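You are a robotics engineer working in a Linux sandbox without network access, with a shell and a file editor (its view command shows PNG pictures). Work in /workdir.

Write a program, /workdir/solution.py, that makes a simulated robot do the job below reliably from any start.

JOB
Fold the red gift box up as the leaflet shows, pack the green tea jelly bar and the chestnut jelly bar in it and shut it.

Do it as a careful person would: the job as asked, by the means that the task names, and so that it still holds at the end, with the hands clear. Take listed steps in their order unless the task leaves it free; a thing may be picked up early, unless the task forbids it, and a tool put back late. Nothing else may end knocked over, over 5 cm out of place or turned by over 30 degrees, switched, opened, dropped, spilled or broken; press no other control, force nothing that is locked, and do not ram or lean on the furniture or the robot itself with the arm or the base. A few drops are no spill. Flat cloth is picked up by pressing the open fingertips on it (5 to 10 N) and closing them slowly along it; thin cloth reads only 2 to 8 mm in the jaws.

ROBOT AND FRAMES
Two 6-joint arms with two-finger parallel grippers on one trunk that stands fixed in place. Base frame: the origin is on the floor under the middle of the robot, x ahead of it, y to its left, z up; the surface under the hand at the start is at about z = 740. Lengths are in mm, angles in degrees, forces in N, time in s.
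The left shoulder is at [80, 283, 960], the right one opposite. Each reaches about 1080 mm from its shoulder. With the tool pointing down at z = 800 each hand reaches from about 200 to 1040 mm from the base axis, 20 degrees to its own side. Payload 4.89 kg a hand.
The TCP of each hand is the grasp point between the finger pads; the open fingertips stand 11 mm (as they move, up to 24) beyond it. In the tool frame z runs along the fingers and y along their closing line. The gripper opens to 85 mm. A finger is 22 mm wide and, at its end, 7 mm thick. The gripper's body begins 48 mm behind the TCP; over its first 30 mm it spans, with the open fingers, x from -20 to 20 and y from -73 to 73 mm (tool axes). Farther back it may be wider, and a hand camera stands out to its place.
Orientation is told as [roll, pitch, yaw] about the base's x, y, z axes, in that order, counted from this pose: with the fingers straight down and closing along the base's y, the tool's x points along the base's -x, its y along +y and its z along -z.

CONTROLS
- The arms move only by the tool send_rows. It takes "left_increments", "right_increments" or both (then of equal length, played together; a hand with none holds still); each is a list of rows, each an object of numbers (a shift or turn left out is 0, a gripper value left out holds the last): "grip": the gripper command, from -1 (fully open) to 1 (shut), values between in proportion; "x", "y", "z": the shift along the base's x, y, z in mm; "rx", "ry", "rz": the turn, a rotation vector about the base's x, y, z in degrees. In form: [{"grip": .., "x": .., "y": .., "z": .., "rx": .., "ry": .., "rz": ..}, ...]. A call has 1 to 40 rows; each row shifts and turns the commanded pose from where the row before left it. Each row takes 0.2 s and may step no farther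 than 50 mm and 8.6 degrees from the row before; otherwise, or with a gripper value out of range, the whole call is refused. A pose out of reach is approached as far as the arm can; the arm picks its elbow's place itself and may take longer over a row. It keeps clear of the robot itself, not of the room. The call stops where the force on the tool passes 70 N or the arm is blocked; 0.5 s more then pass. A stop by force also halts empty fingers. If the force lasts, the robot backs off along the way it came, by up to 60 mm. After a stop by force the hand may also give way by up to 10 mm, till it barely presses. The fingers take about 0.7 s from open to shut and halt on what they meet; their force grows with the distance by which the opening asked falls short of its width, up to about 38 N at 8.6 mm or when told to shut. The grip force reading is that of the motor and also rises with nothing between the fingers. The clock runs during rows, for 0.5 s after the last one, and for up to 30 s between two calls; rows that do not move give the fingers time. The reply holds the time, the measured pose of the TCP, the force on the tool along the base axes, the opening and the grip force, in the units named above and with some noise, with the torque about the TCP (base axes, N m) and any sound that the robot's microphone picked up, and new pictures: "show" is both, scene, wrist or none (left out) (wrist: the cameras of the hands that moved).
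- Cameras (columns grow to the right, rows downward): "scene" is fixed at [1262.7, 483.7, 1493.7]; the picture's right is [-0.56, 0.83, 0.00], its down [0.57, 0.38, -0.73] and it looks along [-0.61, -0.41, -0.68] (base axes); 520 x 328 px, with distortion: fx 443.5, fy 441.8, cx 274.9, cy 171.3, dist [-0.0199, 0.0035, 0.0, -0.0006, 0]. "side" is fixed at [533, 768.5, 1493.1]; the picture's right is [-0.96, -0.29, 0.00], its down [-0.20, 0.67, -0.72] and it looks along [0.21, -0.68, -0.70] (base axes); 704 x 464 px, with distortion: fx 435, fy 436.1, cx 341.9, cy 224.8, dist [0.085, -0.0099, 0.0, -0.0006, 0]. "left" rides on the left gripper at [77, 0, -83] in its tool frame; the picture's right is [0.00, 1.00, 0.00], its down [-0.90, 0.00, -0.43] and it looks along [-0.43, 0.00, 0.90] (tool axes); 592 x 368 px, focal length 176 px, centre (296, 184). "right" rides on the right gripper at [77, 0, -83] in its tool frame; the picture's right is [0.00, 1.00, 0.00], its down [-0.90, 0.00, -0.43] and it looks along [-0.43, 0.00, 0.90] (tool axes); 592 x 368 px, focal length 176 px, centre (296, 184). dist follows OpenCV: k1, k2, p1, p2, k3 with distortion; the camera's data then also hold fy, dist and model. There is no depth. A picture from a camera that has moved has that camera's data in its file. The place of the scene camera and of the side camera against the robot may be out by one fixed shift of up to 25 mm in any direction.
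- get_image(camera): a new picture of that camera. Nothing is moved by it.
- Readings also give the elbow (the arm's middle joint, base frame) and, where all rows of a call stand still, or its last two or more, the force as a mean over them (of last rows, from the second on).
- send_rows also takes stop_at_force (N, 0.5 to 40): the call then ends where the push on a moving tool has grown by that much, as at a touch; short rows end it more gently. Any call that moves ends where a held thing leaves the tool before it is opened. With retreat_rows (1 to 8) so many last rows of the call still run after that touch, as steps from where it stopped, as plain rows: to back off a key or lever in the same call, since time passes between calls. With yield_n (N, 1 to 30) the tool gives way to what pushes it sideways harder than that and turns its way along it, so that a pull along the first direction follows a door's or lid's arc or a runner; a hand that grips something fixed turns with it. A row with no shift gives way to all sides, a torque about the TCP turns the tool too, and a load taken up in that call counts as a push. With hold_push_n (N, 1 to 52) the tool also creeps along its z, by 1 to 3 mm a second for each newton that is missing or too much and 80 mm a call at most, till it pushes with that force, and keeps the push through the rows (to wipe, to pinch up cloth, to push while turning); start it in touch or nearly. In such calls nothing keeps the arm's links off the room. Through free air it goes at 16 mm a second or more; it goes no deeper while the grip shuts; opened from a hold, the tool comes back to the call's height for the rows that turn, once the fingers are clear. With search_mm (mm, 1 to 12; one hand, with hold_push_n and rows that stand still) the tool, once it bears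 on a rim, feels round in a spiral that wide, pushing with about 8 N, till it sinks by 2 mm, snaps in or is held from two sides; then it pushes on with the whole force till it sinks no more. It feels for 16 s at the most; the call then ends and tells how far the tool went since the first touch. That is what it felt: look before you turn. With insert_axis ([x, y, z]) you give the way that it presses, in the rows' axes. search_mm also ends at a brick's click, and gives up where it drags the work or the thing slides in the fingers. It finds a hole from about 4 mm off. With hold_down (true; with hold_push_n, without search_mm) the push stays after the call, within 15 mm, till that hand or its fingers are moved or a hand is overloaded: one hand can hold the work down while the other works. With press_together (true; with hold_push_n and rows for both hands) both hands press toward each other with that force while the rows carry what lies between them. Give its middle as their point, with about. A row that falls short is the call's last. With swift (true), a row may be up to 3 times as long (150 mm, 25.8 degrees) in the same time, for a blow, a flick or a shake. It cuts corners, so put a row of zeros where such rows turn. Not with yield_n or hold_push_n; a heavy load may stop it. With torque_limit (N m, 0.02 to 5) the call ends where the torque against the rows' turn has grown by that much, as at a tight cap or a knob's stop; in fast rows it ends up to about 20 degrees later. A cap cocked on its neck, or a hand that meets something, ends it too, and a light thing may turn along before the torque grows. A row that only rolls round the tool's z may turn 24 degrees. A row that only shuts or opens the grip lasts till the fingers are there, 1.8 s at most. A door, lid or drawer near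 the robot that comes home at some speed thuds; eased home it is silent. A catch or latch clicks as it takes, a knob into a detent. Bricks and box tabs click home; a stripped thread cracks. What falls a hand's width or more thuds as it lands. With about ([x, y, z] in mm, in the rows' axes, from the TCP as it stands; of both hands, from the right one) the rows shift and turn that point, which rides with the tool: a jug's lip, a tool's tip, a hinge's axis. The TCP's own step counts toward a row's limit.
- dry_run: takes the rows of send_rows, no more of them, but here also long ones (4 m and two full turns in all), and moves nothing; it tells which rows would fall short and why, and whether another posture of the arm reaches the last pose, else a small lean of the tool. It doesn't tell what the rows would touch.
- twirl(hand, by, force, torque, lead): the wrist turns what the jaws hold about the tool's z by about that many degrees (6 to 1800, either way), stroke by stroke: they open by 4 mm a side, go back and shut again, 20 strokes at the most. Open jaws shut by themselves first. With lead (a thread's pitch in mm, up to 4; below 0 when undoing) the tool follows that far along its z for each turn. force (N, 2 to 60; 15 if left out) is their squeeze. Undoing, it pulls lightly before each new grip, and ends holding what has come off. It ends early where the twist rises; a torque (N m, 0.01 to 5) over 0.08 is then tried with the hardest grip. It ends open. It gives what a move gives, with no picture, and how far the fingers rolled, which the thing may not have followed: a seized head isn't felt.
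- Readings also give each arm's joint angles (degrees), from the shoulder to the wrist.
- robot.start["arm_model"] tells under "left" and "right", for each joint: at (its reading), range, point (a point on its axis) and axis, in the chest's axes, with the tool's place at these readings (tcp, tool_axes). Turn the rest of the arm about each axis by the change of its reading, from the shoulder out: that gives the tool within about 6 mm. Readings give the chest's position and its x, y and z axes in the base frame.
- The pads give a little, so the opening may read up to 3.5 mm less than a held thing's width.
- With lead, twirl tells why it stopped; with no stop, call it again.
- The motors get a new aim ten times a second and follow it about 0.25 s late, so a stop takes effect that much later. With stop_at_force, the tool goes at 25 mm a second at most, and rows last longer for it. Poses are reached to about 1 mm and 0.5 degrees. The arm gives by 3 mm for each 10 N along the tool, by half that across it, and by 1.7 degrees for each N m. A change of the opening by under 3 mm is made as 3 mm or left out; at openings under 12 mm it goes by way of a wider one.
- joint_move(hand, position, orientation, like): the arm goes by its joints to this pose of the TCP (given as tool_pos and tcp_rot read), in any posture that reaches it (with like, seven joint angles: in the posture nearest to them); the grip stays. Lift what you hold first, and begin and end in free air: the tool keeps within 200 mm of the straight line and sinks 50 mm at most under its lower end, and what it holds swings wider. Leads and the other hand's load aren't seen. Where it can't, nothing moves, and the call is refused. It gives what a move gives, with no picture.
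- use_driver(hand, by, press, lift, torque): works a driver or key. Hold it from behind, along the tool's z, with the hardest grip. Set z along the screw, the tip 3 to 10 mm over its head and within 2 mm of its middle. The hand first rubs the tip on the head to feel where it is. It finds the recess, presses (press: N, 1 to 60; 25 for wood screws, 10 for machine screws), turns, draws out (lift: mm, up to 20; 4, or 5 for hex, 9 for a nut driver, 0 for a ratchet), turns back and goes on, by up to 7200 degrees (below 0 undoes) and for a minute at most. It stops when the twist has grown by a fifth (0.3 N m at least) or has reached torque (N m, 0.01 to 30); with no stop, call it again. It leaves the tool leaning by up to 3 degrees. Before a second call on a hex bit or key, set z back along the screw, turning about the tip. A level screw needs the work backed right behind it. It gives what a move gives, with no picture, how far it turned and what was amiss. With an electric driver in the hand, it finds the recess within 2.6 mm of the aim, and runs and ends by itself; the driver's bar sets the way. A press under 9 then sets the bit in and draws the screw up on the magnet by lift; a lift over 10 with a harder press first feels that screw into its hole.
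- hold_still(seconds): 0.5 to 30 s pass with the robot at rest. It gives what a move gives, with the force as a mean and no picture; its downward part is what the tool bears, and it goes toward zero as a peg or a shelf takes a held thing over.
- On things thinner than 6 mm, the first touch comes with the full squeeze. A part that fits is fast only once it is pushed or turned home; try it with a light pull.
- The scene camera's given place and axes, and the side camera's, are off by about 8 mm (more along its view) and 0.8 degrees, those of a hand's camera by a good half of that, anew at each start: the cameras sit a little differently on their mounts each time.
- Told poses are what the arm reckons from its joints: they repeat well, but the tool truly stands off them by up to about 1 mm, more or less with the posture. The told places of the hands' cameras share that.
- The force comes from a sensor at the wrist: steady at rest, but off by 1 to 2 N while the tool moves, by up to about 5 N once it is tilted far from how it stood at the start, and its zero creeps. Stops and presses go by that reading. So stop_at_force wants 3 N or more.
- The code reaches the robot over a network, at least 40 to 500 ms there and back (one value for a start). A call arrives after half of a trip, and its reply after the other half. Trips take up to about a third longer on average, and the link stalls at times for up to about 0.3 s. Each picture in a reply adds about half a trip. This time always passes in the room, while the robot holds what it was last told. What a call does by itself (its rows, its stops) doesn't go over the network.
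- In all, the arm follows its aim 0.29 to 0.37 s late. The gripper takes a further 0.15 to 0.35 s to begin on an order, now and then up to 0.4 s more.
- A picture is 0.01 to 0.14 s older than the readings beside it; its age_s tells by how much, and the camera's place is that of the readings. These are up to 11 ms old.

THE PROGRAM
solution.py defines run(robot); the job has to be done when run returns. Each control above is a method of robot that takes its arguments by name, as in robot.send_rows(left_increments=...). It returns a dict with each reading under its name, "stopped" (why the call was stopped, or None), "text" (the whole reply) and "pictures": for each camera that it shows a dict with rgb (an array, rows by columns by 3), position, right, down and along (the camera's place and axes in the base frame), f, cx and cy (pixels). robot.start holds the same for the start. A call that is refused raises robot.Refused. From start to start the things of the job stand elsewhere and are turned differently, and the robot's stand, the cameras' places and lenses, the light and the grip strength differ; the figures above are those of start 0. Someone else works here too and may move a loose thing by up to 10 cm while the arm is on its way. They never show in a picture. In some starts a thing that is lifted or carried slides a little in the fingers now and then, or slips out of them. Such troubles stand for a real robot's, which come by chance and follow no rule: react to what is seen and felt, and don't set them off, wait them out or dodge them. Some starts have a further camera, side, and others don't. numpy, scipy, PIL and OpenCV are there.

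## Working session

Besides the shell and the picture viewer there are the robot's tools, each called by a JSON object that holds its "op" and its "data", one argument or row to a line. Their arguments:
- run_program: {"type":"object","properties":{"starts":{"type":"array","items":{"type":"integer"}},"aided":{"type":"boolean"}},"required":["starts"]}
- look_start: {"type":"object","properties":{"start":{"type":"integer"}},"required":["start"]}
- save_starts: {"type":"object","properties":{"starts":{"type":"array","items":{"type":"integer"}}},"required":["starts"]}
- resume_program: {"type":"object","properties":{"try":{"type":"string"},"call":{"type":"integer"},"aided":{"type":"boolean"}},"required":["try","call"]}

Start 0 reads:
clock: 0.0
left_tool_pos: [653.4, 369.8, 1030.5]
left_tcp_rot: [0.0, 0.0, 0.0]
left_wrist_force: [0.0, 0.0, 0.0]
left_moment: [0.0, 0.0, 0.0]
left_finger_gap: 85.0
left_grip_force: 0.1
left_joint angles: [-8.2, 13.7, 0.0, 91.1, 104.8, 90.0, -8.2]
left_elbow: [161.0, 427.1, 1373.1]
right_tool_pos: [693.2, -197.1, 1005.0]
right_tcp_rot: [0.0, 0.0, 0.0]
right_wrist_force: [0.0, 0.0, 0.0]
right_moment: [0.0, 0.0, 0.0]
right_finger_gap: 85.0
right_grip_force: 0.2
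right_joint angles: [7.9, 24.9, 0.0, 79.7, 104.5, 90.0, 7.9]
right_elbow: [236.0, -388.9, 1345.9]
chest position: [-0.0, 0.1, 960.1]
chest axes: [[1.0, -0.0002, 0.0], [0.0002, 1.0, 0.0], [0.0, 0.0, 1.0]]
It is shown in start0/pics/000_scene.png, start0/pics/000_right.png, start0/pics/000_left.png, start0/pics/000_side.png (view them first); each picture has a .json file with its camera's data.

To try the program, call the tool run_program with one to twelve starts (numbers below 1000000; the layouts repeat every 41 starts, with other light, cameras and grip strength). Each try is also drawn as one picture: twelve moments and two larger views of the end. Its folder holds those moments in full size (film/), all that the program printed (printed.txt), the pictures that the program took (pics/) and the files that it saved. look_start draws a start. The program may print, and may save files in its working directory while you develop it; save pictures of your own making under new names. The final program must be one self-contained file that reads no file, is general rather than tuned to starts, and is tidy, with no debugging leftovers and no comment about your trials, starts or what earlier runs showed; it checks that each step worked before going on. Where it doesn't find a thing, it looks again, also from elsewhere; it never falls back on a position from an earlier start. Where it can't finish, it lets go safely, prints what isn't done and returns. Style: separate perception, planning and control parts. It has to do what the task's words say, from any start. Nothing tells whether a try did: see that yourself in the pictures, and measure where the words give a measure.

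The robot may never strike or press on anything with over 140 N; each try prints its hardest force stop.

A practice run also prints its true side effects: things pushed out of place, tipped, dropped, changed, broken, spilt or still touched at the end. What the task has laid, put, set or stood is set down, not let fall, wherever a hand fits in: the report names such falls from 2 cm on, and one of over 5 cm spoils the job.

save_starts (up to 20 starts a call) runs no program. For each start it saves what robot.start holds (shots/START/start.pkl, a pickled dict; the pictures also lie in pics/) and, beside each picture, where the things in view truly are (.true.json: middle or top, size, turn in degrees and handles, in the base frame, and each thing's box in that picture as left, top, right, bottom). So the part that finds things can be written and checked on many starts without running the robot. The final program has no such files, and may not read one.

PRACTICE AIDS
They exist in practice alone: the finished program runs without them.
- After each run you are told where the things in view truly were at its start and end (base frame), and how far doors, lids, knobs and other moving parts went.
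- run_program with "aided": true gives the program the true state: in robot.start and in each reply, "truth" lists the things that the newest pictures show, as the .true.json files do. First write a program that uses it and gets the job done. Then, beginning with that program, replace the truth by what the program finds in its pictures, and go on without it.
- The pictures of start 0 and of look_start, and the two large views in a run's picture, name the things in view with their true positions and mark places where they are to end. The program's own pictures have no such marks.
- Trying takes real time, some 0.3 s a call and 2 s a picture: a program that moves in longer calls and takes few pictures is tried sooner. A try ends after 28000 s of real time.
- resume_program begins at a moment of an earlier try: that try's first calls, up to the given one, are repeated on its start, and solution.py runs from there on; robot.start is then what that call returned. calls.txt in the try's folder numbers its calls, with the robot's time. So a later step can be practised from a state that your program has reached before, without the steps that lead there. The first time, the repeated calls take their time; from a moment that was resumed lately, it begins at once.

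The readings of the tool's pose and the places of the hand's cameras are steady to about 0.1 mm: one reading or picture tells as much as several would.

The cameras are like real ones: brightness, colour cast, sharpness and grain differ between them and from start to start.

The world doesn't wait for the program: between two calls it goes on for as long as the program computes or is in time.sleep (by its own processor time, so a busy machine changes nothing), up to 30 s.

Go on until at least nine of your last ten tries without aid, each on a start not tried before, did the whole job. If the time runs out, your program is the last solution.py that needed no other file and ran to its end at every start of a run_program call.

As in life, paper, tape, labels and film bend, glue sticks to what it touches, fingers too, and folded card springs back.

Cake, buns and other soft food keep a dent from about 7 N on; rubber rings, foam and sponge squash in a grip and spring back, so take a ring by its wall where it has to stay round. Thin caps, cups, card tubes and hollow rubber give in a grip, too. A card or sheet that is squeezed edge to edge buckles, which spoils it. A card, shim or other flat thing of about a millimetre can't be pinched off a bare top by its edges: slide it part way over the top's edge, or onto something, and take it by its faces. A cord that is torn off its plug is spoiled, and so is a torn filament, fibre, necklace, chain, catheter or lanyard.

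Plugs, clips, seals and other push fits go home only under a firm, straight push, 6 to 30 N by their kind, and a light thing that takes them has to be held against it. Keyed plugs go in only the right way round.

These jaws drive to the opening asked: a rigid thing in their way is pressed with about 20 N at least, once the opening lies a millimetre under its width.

```bash
cd /workdir; ls -laR . | head -60; cat start0/pics/*.json; nproc; free -g; python3 -V
```

```text
.:
total 16
drwxr-xr-x  4 agent agent 4096 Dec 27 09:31 .
drwxr-xr-x 22 root  root  4096 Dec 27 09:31 ..
drwxr-xr-x  2 agent agent 4096 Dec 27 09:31 pics
drwxr-xr-x  3 agent agent 4096 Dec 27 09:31 start0

./pics:
total 8
drwxr-xr-x 2 agent agent 4096 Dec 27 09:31 .
drwxr-xr-x 4 agent agent 4096 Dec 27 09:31 ..

./start0:
total 12
drwxr-xr-x 3 agent agent 4096 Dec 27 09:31 .
drwxr-xr-x 4 agent agent 4096 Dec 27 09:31 ..
drwxr-xr-x 2 agent agent 4096 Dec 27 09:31 pics

./start0/pics:
total 1420
drwxr-xr-x 2 agent agent   4096 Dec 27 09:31 .
drwxr-xr-x 3 agent agent   4096 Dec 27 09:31 ..
-rw-r--r-- 1 agent agent    193 Jan  1  1970 000_left.json
-rw-r--r-- 1 agent agent 295930 Jan  1  1970 000_left.png
-rw-r--r-- 1 agent agent    194 Jan  1  1970 000_right.json
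-rw-r--r-- 1 agent agent 348580 Jan  1  1970 000_right.png
-rw-r--r-- 1 agent agent    273 Jan  1  1970 000_scene.json
-rw-r--r-- 1 agent agent 297388 Jan  1  1970 000_scene.png
-rw-r--r-- 1 agent agent    269 Jan  1  1970 000_side.json
-rw-r--r-- 1 agent agent 475980 Jan  1  1970 000_side.png
{"position": [575.8, 370.1, 1113.8], "right": [0.0003, 1.0, 0.0007], "down": [0.9031, -0.0006, 0.4294], "along": [0.4294, 0.0005, -0.9031], "f": 176.1, "cx": 296.0, "cy": 184.0, "age_s": 0.047}{"position": [617.5, -196.8, 1088.8], "right": [0.0004, 1.0, 0.0007], "down": [0.9034, -0.0006, 0.4288], "along": [0.4288, 0.0005, -0.9034], "f": 176.1, "cx": 296.0, "cy": 184.0, "age_s": 0.046}{"position": [1262.7, 483.7, 1493.7], "right": [-0.5557, 0.8314, 0.0], "down": [0.5667, 0.3788, -0.7317], "along": [-0.6083, -0.4066, -0.6816], "f": 443.5, "cx": 274.9, "cy": 171.3, "fy": 441.8, "dist": [-0.0199, 0.0035, 0.0, -0.0006, 0], "model": "radial", "age_s": 0.082}{"position": [533.0, 768.5, 1493.1], "right": [-0.957, -0.29, 0.0], "down": [-0.2025, 0.6684, -0.7157], "along": [0.2075, -0.6849, -0.6984], "f": 435.0, "cx": 341.9, "cy": 224.8, "fy": 436.1, "dist": [0.085, -0.0099, 0.0, -0.0006, 0], "model": "radial", "age_s": 0.073}2
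               total        used        free      shared  buff/cache   available
Mem:               3           0           3           0           0           3
Swap:              0           0           0
Python 3.13.15
```

View /workdir/start0/pics/000_scene.png

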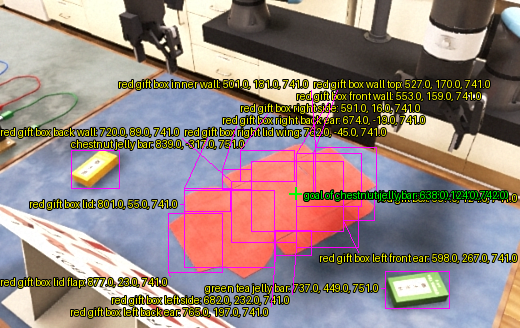

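View /workdir/start0/pics/000_side.png

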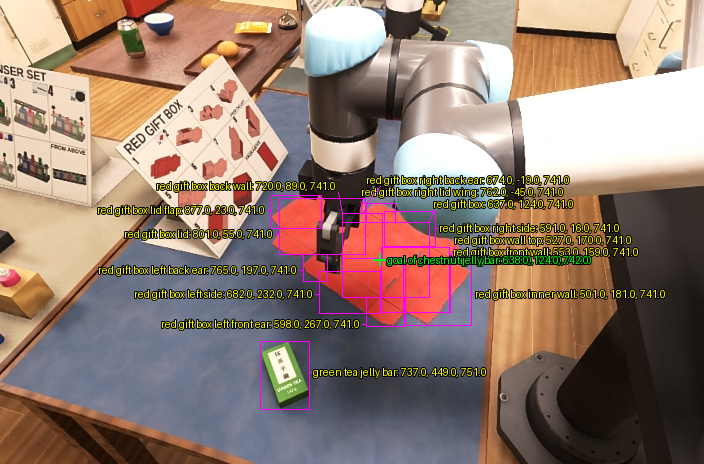

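View /workdir/start0/pics/000_left.png

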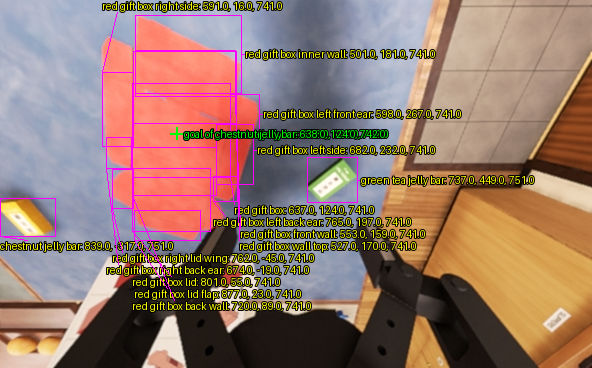

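View /workdir/start0/pics/000_right.png

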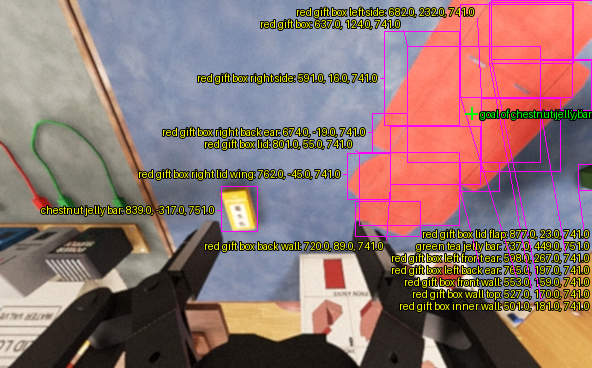

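{"op": "save_starts", "data": {
  "starts": [0,1,2,3,4,5,6,7,8,9,10,11,12,13,14,15,16,17,18,19]
}}

```text
shots/0: start.pkl, pics/000_scene.true.json, pics/000_right.true.json, pics/000_left.true.json, pics/000_side.true.json
shots/1: start.pkl, pics/000_scene.true.json, pics/000_right.true.json, pics/000_left.true.json, pics/000_side.true.json
shots/2: start.pkl, pics/000_scene.true.json, pics/000_right.true.json, pics/000_left.true.json, pics/000_side.true.json
shots/3: start.pkl, pics/000_scene.true.json, pics/000_right.true.json, pics/000_left.true.json, pics/000_side.true.json
shots/4: start.pkl, pics/000_scene.true.json, pics/000_right.true.json, pics/000_left.true.json, pics/000_side.true.json
shots/5: start.pkl, pics/000_scene.true.json, pics/000_right.true.json, pics/000_left.true.json, pics/000_side.true.json
shots/6: start.pkl, pics/000_scene.true.json, pics/000_right.true.json, pics/000_left.true.json, pics/000_side.true.json
shots/7: start.pkl, pics/000_scene.true.json, pics/000_right.true.json, pics/000_left.true.json, pics/000_side.true.json
shots/8: start.pkl, pics/000_scene.true.json, pics/000_right.true.json, pics/000_left.true.json, pics/000_side.true.json
shots/9: start.pkl, pics/000_scene.true.json, pics/000_right.true.json, pics/000_left.true.json, pics/000_side.true.json
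shots/10: start.pkl, pics/000_scene.true.json, pics/000_right.true.json, pics/000_left.true.json, pics/000_side.true.json
shots/11: start.pkl, pics/000_scene.true.json, pics/000_right.true.json, pics/000_left.true.json, pics/000_side.true.json
shots/12: start.pkl, pics/000_scene.true.json, pics/000_right.true.json, pics/000_left.true.json, pics/000_side.true.json
shots/13: start.pkl, pics/000_scene.true.json, pics/000_right.true.json, pics/000_left.true.json, pics/000_side.true.json
shots/14: start.pkl, pics/000_scene.true.json, pics/000_right.true.json, pics/000_left.true.json, pics/000_side.true.json
shots/15: start.pkl, pics/000_scene.true.json, pics/000_right.true.json, pics/000_left.true.json, pics/000_side.true.json
shots/16: start.pkl, pics/000_scene.true.json, pics/000_right.true.json, pics/000_left.true.json, pics/000_side.true.json
shots/17: start.pkl, pics/000_scene.true.json, pics/000_right.true.json, pics/000_left.true.json, pics/000_side.true.json
shots/18: start.pkl, pics/000_scene.true.json, pics/000_right.true.json, pics/000_left.true.json, pics/000_side.true.json
shots/19: start.pkl, pics/000_scene.true.json, pics/000_right.true.json, pics/000_left.true.json, pics/000_side.true.json
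```

```bash
cd /workdir; ls -R shots/0; cat shots/0/pics/000_side.true.json; echo; python3 -c "
import pickle
s=pickle.load(open('shots/0/start.pkl','rb'))
for k,v in s.items():
    if k=='pictures':
        for c,p in v.items(): print(c,{a:(b.shape if a=='rgb' else b) for a,b in p.items()})
    else: print(k,':',v)
"; pip list 2>/dev/null
```

```text
shots/0:
pics
start.pkl

shots/0/pics:
000_left.json
000_left.png
000_left.true.json
000_right.json
000_right.png
000_right.true.json
000_scene.json
000_scene.png
000_scene.true.json
000_side.json
000_side.png
000_side.true.json
{"time_s": 0.0, "things": [{"name": "red gift box", "centre": [637.0, 124.0, 741.0], "size": [182.0, 129.0, 2.0], "yaw": -113.0, "tilt": 0, "foot_top_z": [740.0, 742.0], "box": [342, 222, 429, 297]}, {"name": "green tea jelly bar", "centre": [737.0, 449.0, 751.0], "size": [52.0, 100.0, 23.0], "yaw": -138.0, "tilt": 0, "foot_top_z": [740.0, 763.0], "box": [260, 341, 309, 409]}, {"name": "red gift box inside", "top": [638.0, 124.0, 742.0], "size": [156.0, 96.0], "yaw": -113.0}, {"name": "chestnut jelly bar", "centre": [839.0, -317.0, 751.0], "size": [52.0, 100.0, 23.0], "yaw": -84.0, "tilt": 0, "foot_top_z": [740.0, 763.0]}, {"name": "red gift box left front ear", "centre": [598.0, 267.0, 741.0], "handles": [[573.0, 266.0, 741.0]], "moves": "turns", "axis": [0.39, 0.92, 0.0], "pivot": [625.0, 256.0, 741.0], "now": -0.0, "shut_open": [90.0, 0.0], "box": [366, 297, 404, 326]}, {"name": "red gift box right lid wing", "centre": [762.0, -45.0, 741.0], "handles": [[767.0, -66.0, 741.0]], "moves": "turns", "axis": [-0.92, 0.39, 0.0], "pivot": [767.0, -26.0, 741.0], "now": 0.0, "shut_open": [90.0, 0.0], "box": [361, 203, 365, 212]}, {"name": "red gift box right back ear", "centre": [674.0, -19.0, 741.0], "handles":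 [[696.0, -23.0, 741.0]], "moves": "turns", "axis": [-0.39, -0.92, 0.0], "pivot": [649.0, -8.0, 741.0], "now": 0.0, "shut_open": [90.0, 0.0], "box": [366, 203, 395, 222]}, {"name": "red gift box left side", "centre": [682.0, 232.0, 741.0], "moves": "turns", "axis": [0.92, -0.39, 0.0], "pivot": [672.0, 208.0, 741.0], "now": -0.0, "shut_open": [90.0, 0.0], "box": [319, 271, 380, 313]}, {"name": "red gift box right side", "centre": [591.0, 16.0, 741.0], "moves": "turns", "axis": [-0.92, 0.39, 0.0], "pivot": [601.0, 40.0, 741.0], "now": -0.0, "shut_open": [90.0, 0.0], "box": [384, 211, 435, 246]}, {"name": "red gift box left back ear", "centre": [765.0, 197.0, 741.0], "handles": [[780.0, 179.0, 741.0]], "moves": "turns", "axis": [-0.39, -0.92, 0.0], "pivot": [740.0, 208.0, 741.0], "now": 0.0, "shut_open": [90.0, 0.0], "box": [303, 254, 327, 281]}, {"name": "red gift box front wall", "centre": [553.0, 159.0, 741.0], "moves": "turns", "axis": [0.39, 0.92, 0.0], "pivot": [577.0, 149.0, 741.0], "now": -0.0, "shut_open": [90.0, 0.0], "box": [381, 247, 449, 312]}, {"name": "red gift box wall top", "centre": [527.0, 170.0, 741.0], "moves": "turns", "axis": [0.39, 0.92, 0.0], "pivot": [529.0, 169.0, 741.0], "now": -0.0, "shut_open": [90.0, 0.0], "box": [403, 258, 450, 312]}, {"name": "red gift box inner wall", "centre": [501.0, 181.0, 741.0], "handles": [[485.0, 188.0, 741.0]], "moves": "turns", "axis": [0.39, 0.92, 0.0], "pivot": [525.0, 171.0, 741.0], "now": -0.0, "shut_open": [90.0, 0.0], "box": [405, 259, 471, 325]}, {"name": "red gift box lid", "centre": [801.0, 55.0, 741.0], "moves": "turns", "axis": [-0.39, -0.92, 0.0], "pivot": [744.0, 79.0, 741.0], "now": 0.0, "shut_open": [90.0, 0.0], "box": [279, 198, 365, 254]}, {"name": "red gift box lid flap", "centre": [877.0, 23.0, 741.0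], "handles": [[891.0, 17.0, 741.0]], "moves": "turns", "axis": [-0.39, -0.92, 0.0], "pivot": [857.0, 31.0, 741.0], "now": -0.0, "shut_open": [90.0, 0.0], "box": [271, 195, 321, 228]}, {"name": "red gift box back wall", "centre": [720.0, 89.0, 741.0], "moves": "turns", "axis": [-0.39, -0.92, 0.0], "pivot": [696.0, 99.0, 741.0], "now": -0.0, "shut_open": [90.0, 0.0], "box": [342, 213, 382, 258]}]}
stopped : None
text : clock: 0.0
left_tool_pos: [653.4, 369.8, 1030.5]
left_tcp_rot: [0.0, 0.0, 0.0]
left_wrist_force: [0.0, 0.0, 0.0]
left_moment: [0.0, 0.0, 0.0]
left_finger_gap: 85.0
left_grip_force: 0.1
left_joint angles: [-8.2, 13.7, 0.0, 91.1, 104.8, 90.0, -8.2]
left_elbow: [161.0, 427.1, 1373.1]
right_tool_pos: [693.2, -197.1, 1005.0]
right_tcp_rot: [0.0, 0.0, 0.0]
right_wrist_force: [0.0, 0.0, 0.0]
right_moment: [0.0, 0.0, 0.0]
right_finger_gap: 85.0
right_grip_force: 0.2
right_joint angles: [7.9, 24.9, 0.0, 79.7, 104.5, 90.0, 7.9]
right_elbow: [236.0, -388.9, 1345.9]
chest position: [-0.0, 0.1, 960.1]
chest axes: [[1.0, -0.0002, 0.0], [0.0002, 1.0, 0.0], [0.0, 0.0, 1.0]]
clock : 0.0
left_tool_pos : [653.4, 369.8, 1030.5]
left_tcp_rot : [0.0, 0.0, 0.0]
left_wrist_force : [0.0, 0.0, 0.0]
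left_moment : [0.0, 0.0, 0.0]
left_finger_gap : 85.0
left_grip_force : 0.1
left_joint angles : [-8.2, 13.7, 0.0, 91.1, 104.8, 90.0, -8.2]
left_elbow : [161.0, 427.1, 1373.1]
right_tool_pos : [693.2, -197.1, 1005.0]
right_tcp_rot : [0.0, 0.0, 0.0]
right_wrist_force : [0.0, 0.0, 0.0]
right_moment : [0.0, 0.0, 0.0]
right_finger_gap : 85.0
right_grip_force : 0.2
right_joint angles : [7.9, 24.9, 0.0, 79.7, 104.5, 90.0, 7.9]
right_elbow : [236.0, -388.9, 1345.9]
chest position : [-0.0, 0.1, 960.1]
chest axes : [[1.0, -0.0002, 0.0], [0.0002, 1.0, 0.0], [0.0, 0.0, 1.0]]
scene {'position': array([1262.7,  483.7, 1493.7]), 'right': array([-0.5557,  0.8314,  0.    ]), 'down': array([ 0.5667,  0.3788, -0.7317]), 'along': array([-0.6083, -0.4066, -0.6816]), 'f': 443.5, 'cx': 274.9, 'cy': 171.3, 'fy': 441.8, 'dist': array([-0.0199,  0.0035,  0.    , -0.0006,  0.    ]), 'model': 'radial', 'age_s': 0.082, 'rgb': (328, 520, 3)}
right {'position': array([ 617.5, -196.8, 1088.8]), 'right': array([4.e-04, 1.e+00, 7.e-04]), 'down': array([ 9.034e-01, -6.000e-04,  4.288e-01]), 'along': array([ 4.288e-01,  5.000e-04, -9.034e-01]), 'f': 176.1, 'cx': 296.0, 'cy': 184.0, 'age_s': 0.046, 'rgb': (368, 592, 3)}
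left {'position': array([ 575.8,  370.1, 1113.8]), 'right': array([3.e-04, 1.e+00, 7.e-04]), 'down': array([ 9.031e-01, -6.000e-04,  4.294e-01]), 'along': array([ 4.294e-01,  5.000e-04, -9.031e-01]), 'f': 176.1, 'cx': 296.0, 'cy': 184.0, 'age_s': 0.047, 'rgb': (368, 592, 3)}
side {'position': array([ 533. ,  768.5, 1493.1]), 'right': array([-0.957, -0.29 ,  0.   ]), 'down': array([-0.2025,  0.6684, -0.7157]), 'along': array([ 0.2075, -0.6849, -0.6984]), 'f': 435.0, 'cx': 341.9, 'cy': 224.8, 'fy': 436.1, 'dist': array([ 0.085 , -0.0099,  0.    , -0.0006,  0.    ]), 'model': 'radial', 'age_s': 0.073, 'rgb': (464, 704, 3)}
arm_model : {'left': {'at': [-8.19, 13.74, 0.0, 91.08, 104.83, 90.01, -8.19], 'range': [[-170.0, 170.0], [-95.0, 112.0], [0.0, 0.0], [2.0, 164.0], [-66.0, 273.0], [-170.0, 170.0], [-175.0, 175.0]], 'point': [[60.0, 420.0, 0.0], [79.7, 283.4, 0.0], [79.7, 283.4, 0.0], [160.9, 427.4, 412.8], [536.0, 481.4, 312.6], [554.1, 355.7, 312.6], [653.1, 370.0, 212.6]], 'axis': [[0.0, 0.0, -1.0], [-0.1424, 0.9898, 0.0], [0.0, 0.0, 0.0], [-0.1424, 0.9898, 0.0], [0.1424, -0.9898, 0.0], [0.9898, 0.1424, 0.0003], [-0.0002, -0.0002, 1.0]], 'slides': [False, False, False, False, False, False, False], 'tcp': [653.1, 370.0, 70.6], 'tool_axes': [[-1.0, 0.0, -0.0002], [0.0, 1.0, 0.0002], [0.0002, 0.0002, -1.0]]}, 'right': {'at': [7.9, 24.86, 0.0, 79.71, 104.54, 90.0, 7.91], 'range': [[-170.0, 170.0], [-95.0, 112.0], [0.0, 0.0], [2.0, 164.0], [-66.0, 273.0], [-170.0, 170.0], [-175.0, 175.0]], 'point': [[60.0, -420.0, 0.0], [41.0, -283.3, 0.0], [41.0, -283.3, 0.0], [236.0, -388.5, 385.6], [611.8, -336.3, 287.0], [594.3, -210.5, 287.0], [693.3, -196.8, 187.0]], 'axis': [[0.0, 0.0, 1.0], [-0.1375, 0.9905, 0.0], [0.0, 0.0, 0.0], [-0.1375, 0.9905, 0.0], [0.1375, -0.9905, 0.0], [-0.9905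, -0.1375, 0.0006], [-0.0006, -0.0001, -1.0]], 'slides': [False, False, False, False, False, False, False], 'tcp': [693.2, -196.8, 44.9], 'tool_axes': [[-1.0, 0.0001, 0.0006], [0.0001, 1.0, -0.0001], [-0.0006, -0.0001, -1.0]]}}
```

{"op": "save_starts", "data": {
  "starts": [20,21,22,23,24,25,26,27,28,29,30,31,32,33,34,35,36,37,38,39]
}}

```text
shots/20: start.pkl, pics/000_scene.true.json, pics/000_right.true.json, pics/000_left.true.json, pics/000_side.true.json
shots/21: start.pkl, pics/000_scene.true.json, pics/000_right.true.json, pics/000_left.true.json, pics/000_side.true.json
shots/22: start.pkl, pics/000_scene.true.json, pics/000_right.true.json, pics/000_left.true.json, pics/000_side.true.json
shots/23: start.pkl, pics/000_scene.true.json, pics/000_right.true.json, pics/000_left.true.json, pics/000_side.true.json
shots/24: start.pkl, pics/000_scene.true.json, pics/000_right.true.json, pics/000_left.true.json, pics/000_side.true.json
shots/25: start.pkl, pics/000_scene.true.json, pics/000_right.true.json, pics/000_left.true.json, pics/000_side.true.json
shots/26: start.pkl, pics/000_scene.true.json, pics/000_right.true.json, pics/000_left.true.json, pics/000_side.true.json
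shots/27: start.pkl, pics/000_scene.true.json, pics/000_right.true.json, pics/000_left.true.json, pics/000_side.true.json
shots/28: start.pkl, pics/000_scene.true.json, pics/000_right.true.json, pics/000_left.true.json, pics/000_side.true.json
shots/29: start.pkl, pics/000_scene.true.json, pics/000_right.true.json, pics/000_left.true.json, pics/000_side.true.json
shots/30: start.pkl, pics/000_scene.true.json, pics/000_right.true.json, pics/000_left.true.json, pics/000_side.true.json
shots/31: start.pkl, pics/000_scene.true.json, pics/000_right.true.json, pics/000_left.true.json, pics/000_side.true.json
shots/32: start.pkl, pics/000_scene.true.json, pics/000_right.true.json, pics/000_left.true.json, pics/000_side.true.json
shots/33: start.pkl, pics/000_scene.true.json, pics/000_right.true.json, pics/000_left.true.json, pics/000_side.true.json
shots/34: start.pkl, pics/000_scene.true.json, pics/000_right.true.json, pics/000_left.true.json, pics/000_side.true.json
shots/35: start.pkl, pics/000_scene.true.json, pics/000_right.true.json, pics/000_left.true.json, pics/000_side.true.json
shots/36: start.pkl, pics/000_scene.true.json, pics/000_right.true.json, pics/000_left.true.json, pics/000_side.true.json
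shots/37: start.pkl, pics/000_scene.true.json, pics/000_right.true.json, pics/000_left.true.json, pics/000_side.true.json
shots/38: start.pkl, pics/000_scene.true.json, pics/000_right.true.json, pics/000_left.true.json, pics/000_side.true.json
shots/39: start.pkl, pics/000_scene.true.json, pics/000_right.true.json, pics/000_left.true.json, pics/000_side.true.json
```

```bash
cd /workdir; mkdir -p dev; cat > dev/common.py <<'E'
import pickle, json, glob, numpy as np, cv2
from PIL import Image
def load(s): return pickle.load(open(f'/workdir/shots/{s}/start.pkl','rb'))
def truth(s):
    T={}
    for f in glob.glob(f'/workdir/shots/{s}/pics/*.true.json'):
        for t in json.load(open(f))['things']: T[t['name']]=t
    return T
E
cd dev; python3 -c "
from common import *
for s in range(40):
    T=truth(s); S=load(s)
    b=T['red gift box']
    print(s,list(S['pictures']),b['centre'],b['size'],b['yaw'],[(n[:8],t['centre'],t['size'],t['yaw']) for n,t in T.items() if not n.startswith('red gift')], len(T))
"; python3 -c "import scipy,cv2,numpy; print(scipy.__version__,cv2.__version__,numpy.__version__)"; python3 -c "import mujoco"; python3 -c "import matplotlib"; which gcc g++
```

```text
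0 ['scene', 'right', 'left', 'side'] [637.0, 124.0, 741.0] [182.0, 129.0, 2.0] -113.0 [('green te', [737.0, 449.0, 751.0], [52.0, 100.0, 23.0], -138.0), ('chestnut', [839.0, -317.0, 751.0], [52.0, 100.0, 23.0], -84.0)] 16
1 ['scene', 'right', 'left', 'side'] [577.0, -79.0, 741.0] [182.0, 129.0, 2.0] 119.0 [('green te', [592.0, 279.0, 751.0], [52.0, 100.0, 23.0], -162.0), ('chestnut', [812.0, -312.0, 751.0], [52.0, 100.0, 23.0], 91.0)] 16
2 ['scene', 'right', 'left', 'side'] [671.0, 177.0, 741.0] [182.0, 129.0, 2.0] 145.0 [('green te', [503.0, 429.0, 751.0], [52.0, 100.0, 23.0], 132.0), ('chestnut', [753.0, -145.0, 751.0], [52.0, 100.0, 23.0], -171.0)] 16
3 ['scene', 'right', 'left', 'side'] [607.0, -129.0, 741.0] [182.0, 129.0, 2.0] 16.0 [('green te', [590.0, 303.0, 751.0], [52.0, 100.0, 23.0], 134.0), ('chestnut', [511.0, -358.0, 751.0], [52.0, 100.0, 23.0], -42.0)] 16
4 ['scene', 'right', 'left', 'side'] [791.0, 100.0, 741.0] [182.0, 129.0, 2.0] 93.0 [('green te', [771.0, 308.0, 751.0], [52.0, 100.0, 23.0], 107.0), ('chestnut', [803.0, -213.0, 751.0], [52.0, 100.0, 23.0], -154.0)] 16
5 ['scene', 'right', 'left', 'side'] [714.0, -118.0, 741.0] [182.0, 129.0, 2.0] 114.0 [('green te', [615.0, 281.0, 751.0], [52.0, 100.0, 23.0], -61.0), ('chestnut', [753.0, -346.0, 751.0], [52.0, 100.0, 23.0], -105.0)] 16
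6 ['scene', 'right', 'left', 'side'] [712.0, -41.0, 741.0] [182.0, 129.0, 2.0] 66.0 [('green te', [507.0, 234.0, 751.0], [52.0, 100.0, 23.0], 106.0), ('chestnut', [665.0, -354.0, 751.0], [52.0, 100.0, 23.0], -29.0)] 16
7 ['scene', 'right', 'left', 'side'] [699.0, -117.0, 741.0] [182.0, 129.0, 2.0] -17.0 [('green te', [806.0, 291.0, 751.0], [52.0, 100.0, 23.0], -22.0), ('chestnut', [863.0, -400.0, 751.0], [52.0, 100.0, 23.0], 107.0)] 16
8 ['scene', 'right', 'left', 'side'] [569.0, -59.0, 741.0] [182.0, 129.0, 2.0] -92.0 [('green te', [668.0, 280.0, 751.0], [52.0, 100.0, 23.0], -47.0), ('chestnut', [671.0, -312.0, 751.0], [52.0, 100.0, 23.0], 141.0)] 16
9 ['scene', 'right', 'left', 'side'] [684.0, 161.0, 741.0] [182.0, 129.0, 2.0] 135.0 [('green te', [870.0, 488.0, 751.0], [52.0, 100.0, 23.0], -130.0), ('chestnut', [778.0, -169.0, 751.0], [52.0, 100.0, 23.0], 121.0)] 16
10 ['scene', 'right', 'left', 'side'] [641.0, 70.0, 741.0] [182.0, 129.0, 2.0] -135.0 [('green te', [693.0, 382.0, 751.0], [52.0, 100.0, 23.0], -134.0), ('chestnut', [732.0, -303.0, 751.0], [52.0, 100.0, 23.0], 154.0)] 16
11 ['scene', 'right', 'left', 'side'] [633.0, -106.0, 741.0] [182.0, 129.0, 2.0] -63.0 [('green te', [752.0, 193.0, 751.0], [52.0, 100.0, 23.0], -34.0), ('chestnut', [831.0, -411.0, 751.0], [52.0, 100.0, 23.0], -174.0)] 15
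12 ['scene', 'right', 'left', 'side'] [728.0, 47.0, 741.0] [182.0, 129.0, 2.0] 116.0 [('green te', [823.0, 298.0, 751.0], [52.0, 100.0, 23.0], -172.0), ('chestnut', [952.0, -231.0, 751.0], [52.0, 100.0, 23.0], 1.0)] 16
13 ['scene', 'right', 'left', 'side'] [805.0, -89.0, 741.0] [182.0, 129.0, 2.0] -6.0 [('green te', [847.0, 365.0, 751.0], [52.0, 100.0, 23.0], -87.0), ('chestnut', [743.0, -345.0, 751.0], [52.0, 100.0, 23.0], 71.0)] 16
14 ['scene', 'right', 'left', 'side'] [749.0, 112.0, 741.0] [182.0, 129.0, 2.0] -171.0 [('green te', [803.0, 362.0, 751.0], [52.0, 100.0, 23.0], 135.0), ('chestnut', [779.0, -350.0, 751.0], [52.0, 100.0, 23.0], 103.0), ('green pl', [880.0, -586.0, 747.0], [16.0, 14.0, 50.0], -90.0)] 16
15 ['scene', 'right', 'left', 'side'] [561.0, -88.0, 741.0] [182.0, 129.0, 2.0] 115.0 [('green te', [749.0, 269.0, 751.0], [52.0, 100.0, 23.0], -110.0), ('chestnut', [702.0, -338.0, 751.0], [52.0, 100.0, 23.0], -134.0)] 14
16 ['scene', 'right', 'left', 'side'] [652.0, -103.0, 741.0] [182.0, 129.0, 2.0] 175.0 [('green te', [778.0, 272.0, 751.0], [52.0, 100.0, 23.0], -6.0), ('chestnut', [565.0, -388.0, 753.0], [52.0, 100.0, 23.0], -122.0)] 16
17 ['scene', 'right', 'left', 'side'] [691.0, 18.0, 741.0] [182.0, 129.0, 2.0] 119.0 [('green te', [662.0, 312.0, 751.0], [52.0, 100.0, 23.0], 49.0), ('chestnut', [600.0, -334.0, 751.0], [52.0, 100.0, 23.0], 125.0), ('green pl', [730.0, -586.0, 747.0], [16.0, 14.0, 50.0], -90.0)] 16
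18 ['scene', 'right', 'left', 'side'] [751.0, -21.0, 741.0] [182.0, 129.0, 2.0] 6.0 [('green te', [624.0, 299.0, 751.0], [52.0, 100.0, 23.0], -140.0), ('chestnut', [755.0, -274.0, 751.0], [52.0, 100.0, 23.0], 103.0)] 16
19 ['scene', 'right', 'left', 'side'] [721.0, 146.0, 741.0] [182.0, 129.0, 2.0] 100.0 [('green te', [813.0, 426.0, 751.0], [52.0, 100.0, 23.0], -7.0), ('chestnut', [758.0, -68.0, 751.0], [52.0, 100.0, 23.0], -157.0)] 16
20 ['scene', 'right', 'left', 'side'] [832.0, -123.0, 741.0] [182.0, 129.0, 2.0] 58.0 [('green te', [759.0, 221.0, 751.0], [52.0, 100.0, 23.0], -156.0), ('chestnut', [835.0, -398.0, 751.0], [52.0, 100.0, 23.0], -157.0)] 15
21 ['scene', 'right', 'left', 'side'] [788.0, -35.0, 741.0] [182.0, 129.0, 2.0] 38.0 [('green te', [688.0, 282.0, 751.0], [52.0, 100.0, 23.0], 104.0), ('chestnut', [649.0, -288.0, 751.0], [52.0, 100.0, 23.0], 174.0)] 16
22 ['scene', 'right', 'left', 'side'] [651.0, -139.0, 741.0] [182.0, 129.0, 2.0] -10.0 [('green te', [726.0, 308.0, 751.0], [52.0, 100.0, 23.0], -14.0), ('chestnut', [716.0, -414.0, 751.0], [52.0, 100.0, 23.0], -20.0), ('green pl', [780.0, -686.0, 747.0], [16.0, 14.0, 50.0], -90.0)] 16
23 ['scene', 'right', 'left', 'side'] [588.0, -44.0, 741.0] [182.0, 129.0, 2.0] 21.0 [('green te', [537.0, 356.0, 751.0], [52.0, 100.0, 23.0], 33.0), ('chestnut', [690.0, -316.0, 751.0], [52.0, 100.0, 23.0], -154.0)] 16
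24 ['scene', 'right', 'left', 'side'] [822.0, 107.0, 741.0] [182.0, 129.0, 2.0] 146.0 [('green te', [810.0, 412.0, 751.0], [52.0, 100.0, 23.0], -32.0), ('chestnut', [808.0, -269.0, 751.0], [52.0, 100.0, 23.0], 24.0)] 13
25 ['scene', 'right', 'left', 'side'] [749.0, -32.0, 741.0] [182.0, 129.0, 2.0] 96.0 [('green te', [897.0, 218.0, 751.0], [52.0, 100.0, 23.0], 148.0), ('chestnut', [660.0, -280.0, 751.0], [52.0, 100.0, 23.0], 87.0)] 11
26 ['scene', 'right', 'left', 'side'] [664.0, 10.0, 741.0] [182.0, 129.0, 2.0] -165.0 [('green te', [809.0, 260.0, 751.0], [52.0, 100.0, 23.0], -60.0), ('chestnut', [850.0, -279.0, 751.0], [52.0, 100.0, 23.0], -167.0)] 16
27 ['scene', 'right', 'left', 'side'] [787.0, -135.0, 741.0] [182.0, 129.0, 2.0] 92.0 [('green te', [666.0, 162.0, 751.0], [52.0, 100.0, 23.0], -159.0), ('chestnut', [983.0, -408.0, 751.0], [52.0, 100.0, 23.0], 154.0)] 16
28 ['scene', 'right', 'left', 'side'] [723.0, -34.0, 741.0] [182.0, 129.0, 2.0] -27.0 [('green te', [669.0, 282.0, 751.0], [52.0, 100.0, 23.0], -103.0), ('chestnut', [890.0, -278.0, 751.0], [52.0, 100.0, 23.0], -5.0)] 16
29 ['scene', 'right', 'left', 'side'] [605.0, -62.0, 741.0] [182.0, 129.0, 2.0] -99.0 [('green te', [733.0, 216.0, 751.0], [52.0, 100.0, 23.0], 154.0), ('chestnut', [668.0, -427.0, 751.0], [52.0, 100.0, 23.0], -31.0)] 16
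30 ['scene', 'right', 'left', 'side'] [746.0, 4.0, 741.0] [182.0, 129.0, 2.0] 47.0 [('green te', [758.0, 301.0, 751.0], [52.0, 100.0, 23.0], 62.0), ('chestnut', [713.0, -286.0, 751.0], [52.0, 100.0, 23.0], 172.0)] 16
31 ['scene', 'right', 'left', 'side'] [682.0, 48.0, 741.0] [182.0, 129.0, 2.0] 47.0 [('green te', [771.0, 240.0, 751.0], [52.0, 100.0, 23.0], 146.0), ('chestnut', [747.0, -274.0, 751.0], [52.0, 100.0, 23.0], 178.0)] 16
32 ['scene', 'right', 'left', 'side'] [761.0, -65.0, 741.0] [182.0, 129.0, 2.0] 69.0 [('green te', [937.0, 262.0, 751.0], [52.0, 100.0, 23.0], 170.0), ('chestnut', [771.0, -404.0, 751.0], [52.0, 100.0, 23.0], 87.0), ('green pl', [880.0, -636.0, 747.0], [16.0, 14.0, 50.0], -90.0)] 10
33 ['scene', 'right', 'left', 'side'] [739.0, 4.0, 741.0] [182.0, 129.0, 2.0] -80.0 [('green te', [848.0, 332.0, 751.0], [52.0, 100.0, 23.0], 82.0), ('chestnut', [858.0, -227.0, 751.0], [52.0, 100.0, 23.0], 82.0)] 14
34 ['scene', 'right', 'left', 'side'] [768.0, 172.0, 741.0] [182.0, 129.0, 2.0] -125.0 [('green te', [861.0, 371.0, 751.0], [52.0, 100.0, 23.0], 119.0), ('chestnut', [855.0, -308.0, 751.0], [52.0, 100.0, 23.0], 139.0)] 14
35 ['scene', 'right', 'left', 'side'] [789.0, -78.0, 741.0] [182.0, 129.0, 2.0] 165.0 [('green te', [681.0, 325.0, 751.0], [52.0, 100.0, 23.0], 137.0), ('chestnut', [727.0, -337.0, 753.0], [52.0, 100.0, 23.0], 178.0)] 15
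36 ['scene', 'right', 'left', 'side'] [650.0, -123.0, 741.0] [182.0, 129.0, 2.0] -18.0 [('green te', [716.0, 309.0, 751.0], [52.0, 100.0, 23.0], 46.0), ('chestnut', [758.0, -353.0, 751.0], [52.0, 100.0, 23.0], -42.0)] 16
37 ['scene', 'right', 'left', 'side'] [736.0, -24.0, 741.0] [182.0, 129.0, 2.0] -82.0 [('green te', [752.0, 291.0, 751.0], [52.0, 100.0, 23.0], 66.0), ('chestnut', [812.0, -282.0, 751.0], [52.0, 100.0, 23.0], -137.0)] 12
38 ['scene', 'right', 'left', 'side'] [791.0, -21.0, 741.0] [182.0, 129.0, 2.0] 37.0 [('green te', [911.0, 293.0, 751.0], [52.0, 100.0, 23.0], 13.0), ('chestnut', [622.0, -242.0, 751.0], [52.0, 100.0, 23.0], -127.0)] 11
39 ['scene', 'right', 'left', 'side'] [745.0, -8.0, 741.0] [182.0, 129.0, 2.0] -178.0 [('green te', [807.0, 307.0, 751.0], [52.0, 100.0, 23.0], 35.0), ('chestnut', [535.0, -218.0, 751.0], [52.0, 100.0, 23.0], 72.0)] 16
1.16.1 4.12.0 2.3.5Traceback (most recent call last):
  File "<string>", line 1, in <module>
    import matplotlib
ModuleNotFoundError: No module named 'matplotlib'
which: no gcc in (/usr/local/sbin:/usr/local/bin:/usr/sbin:/usr/bin:/sbin:/bin)
which: no g++ in (/usr/local/sbin:/usr/local/bin:/usr/sbin:/usr/bin:/sbin:/bin)
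```

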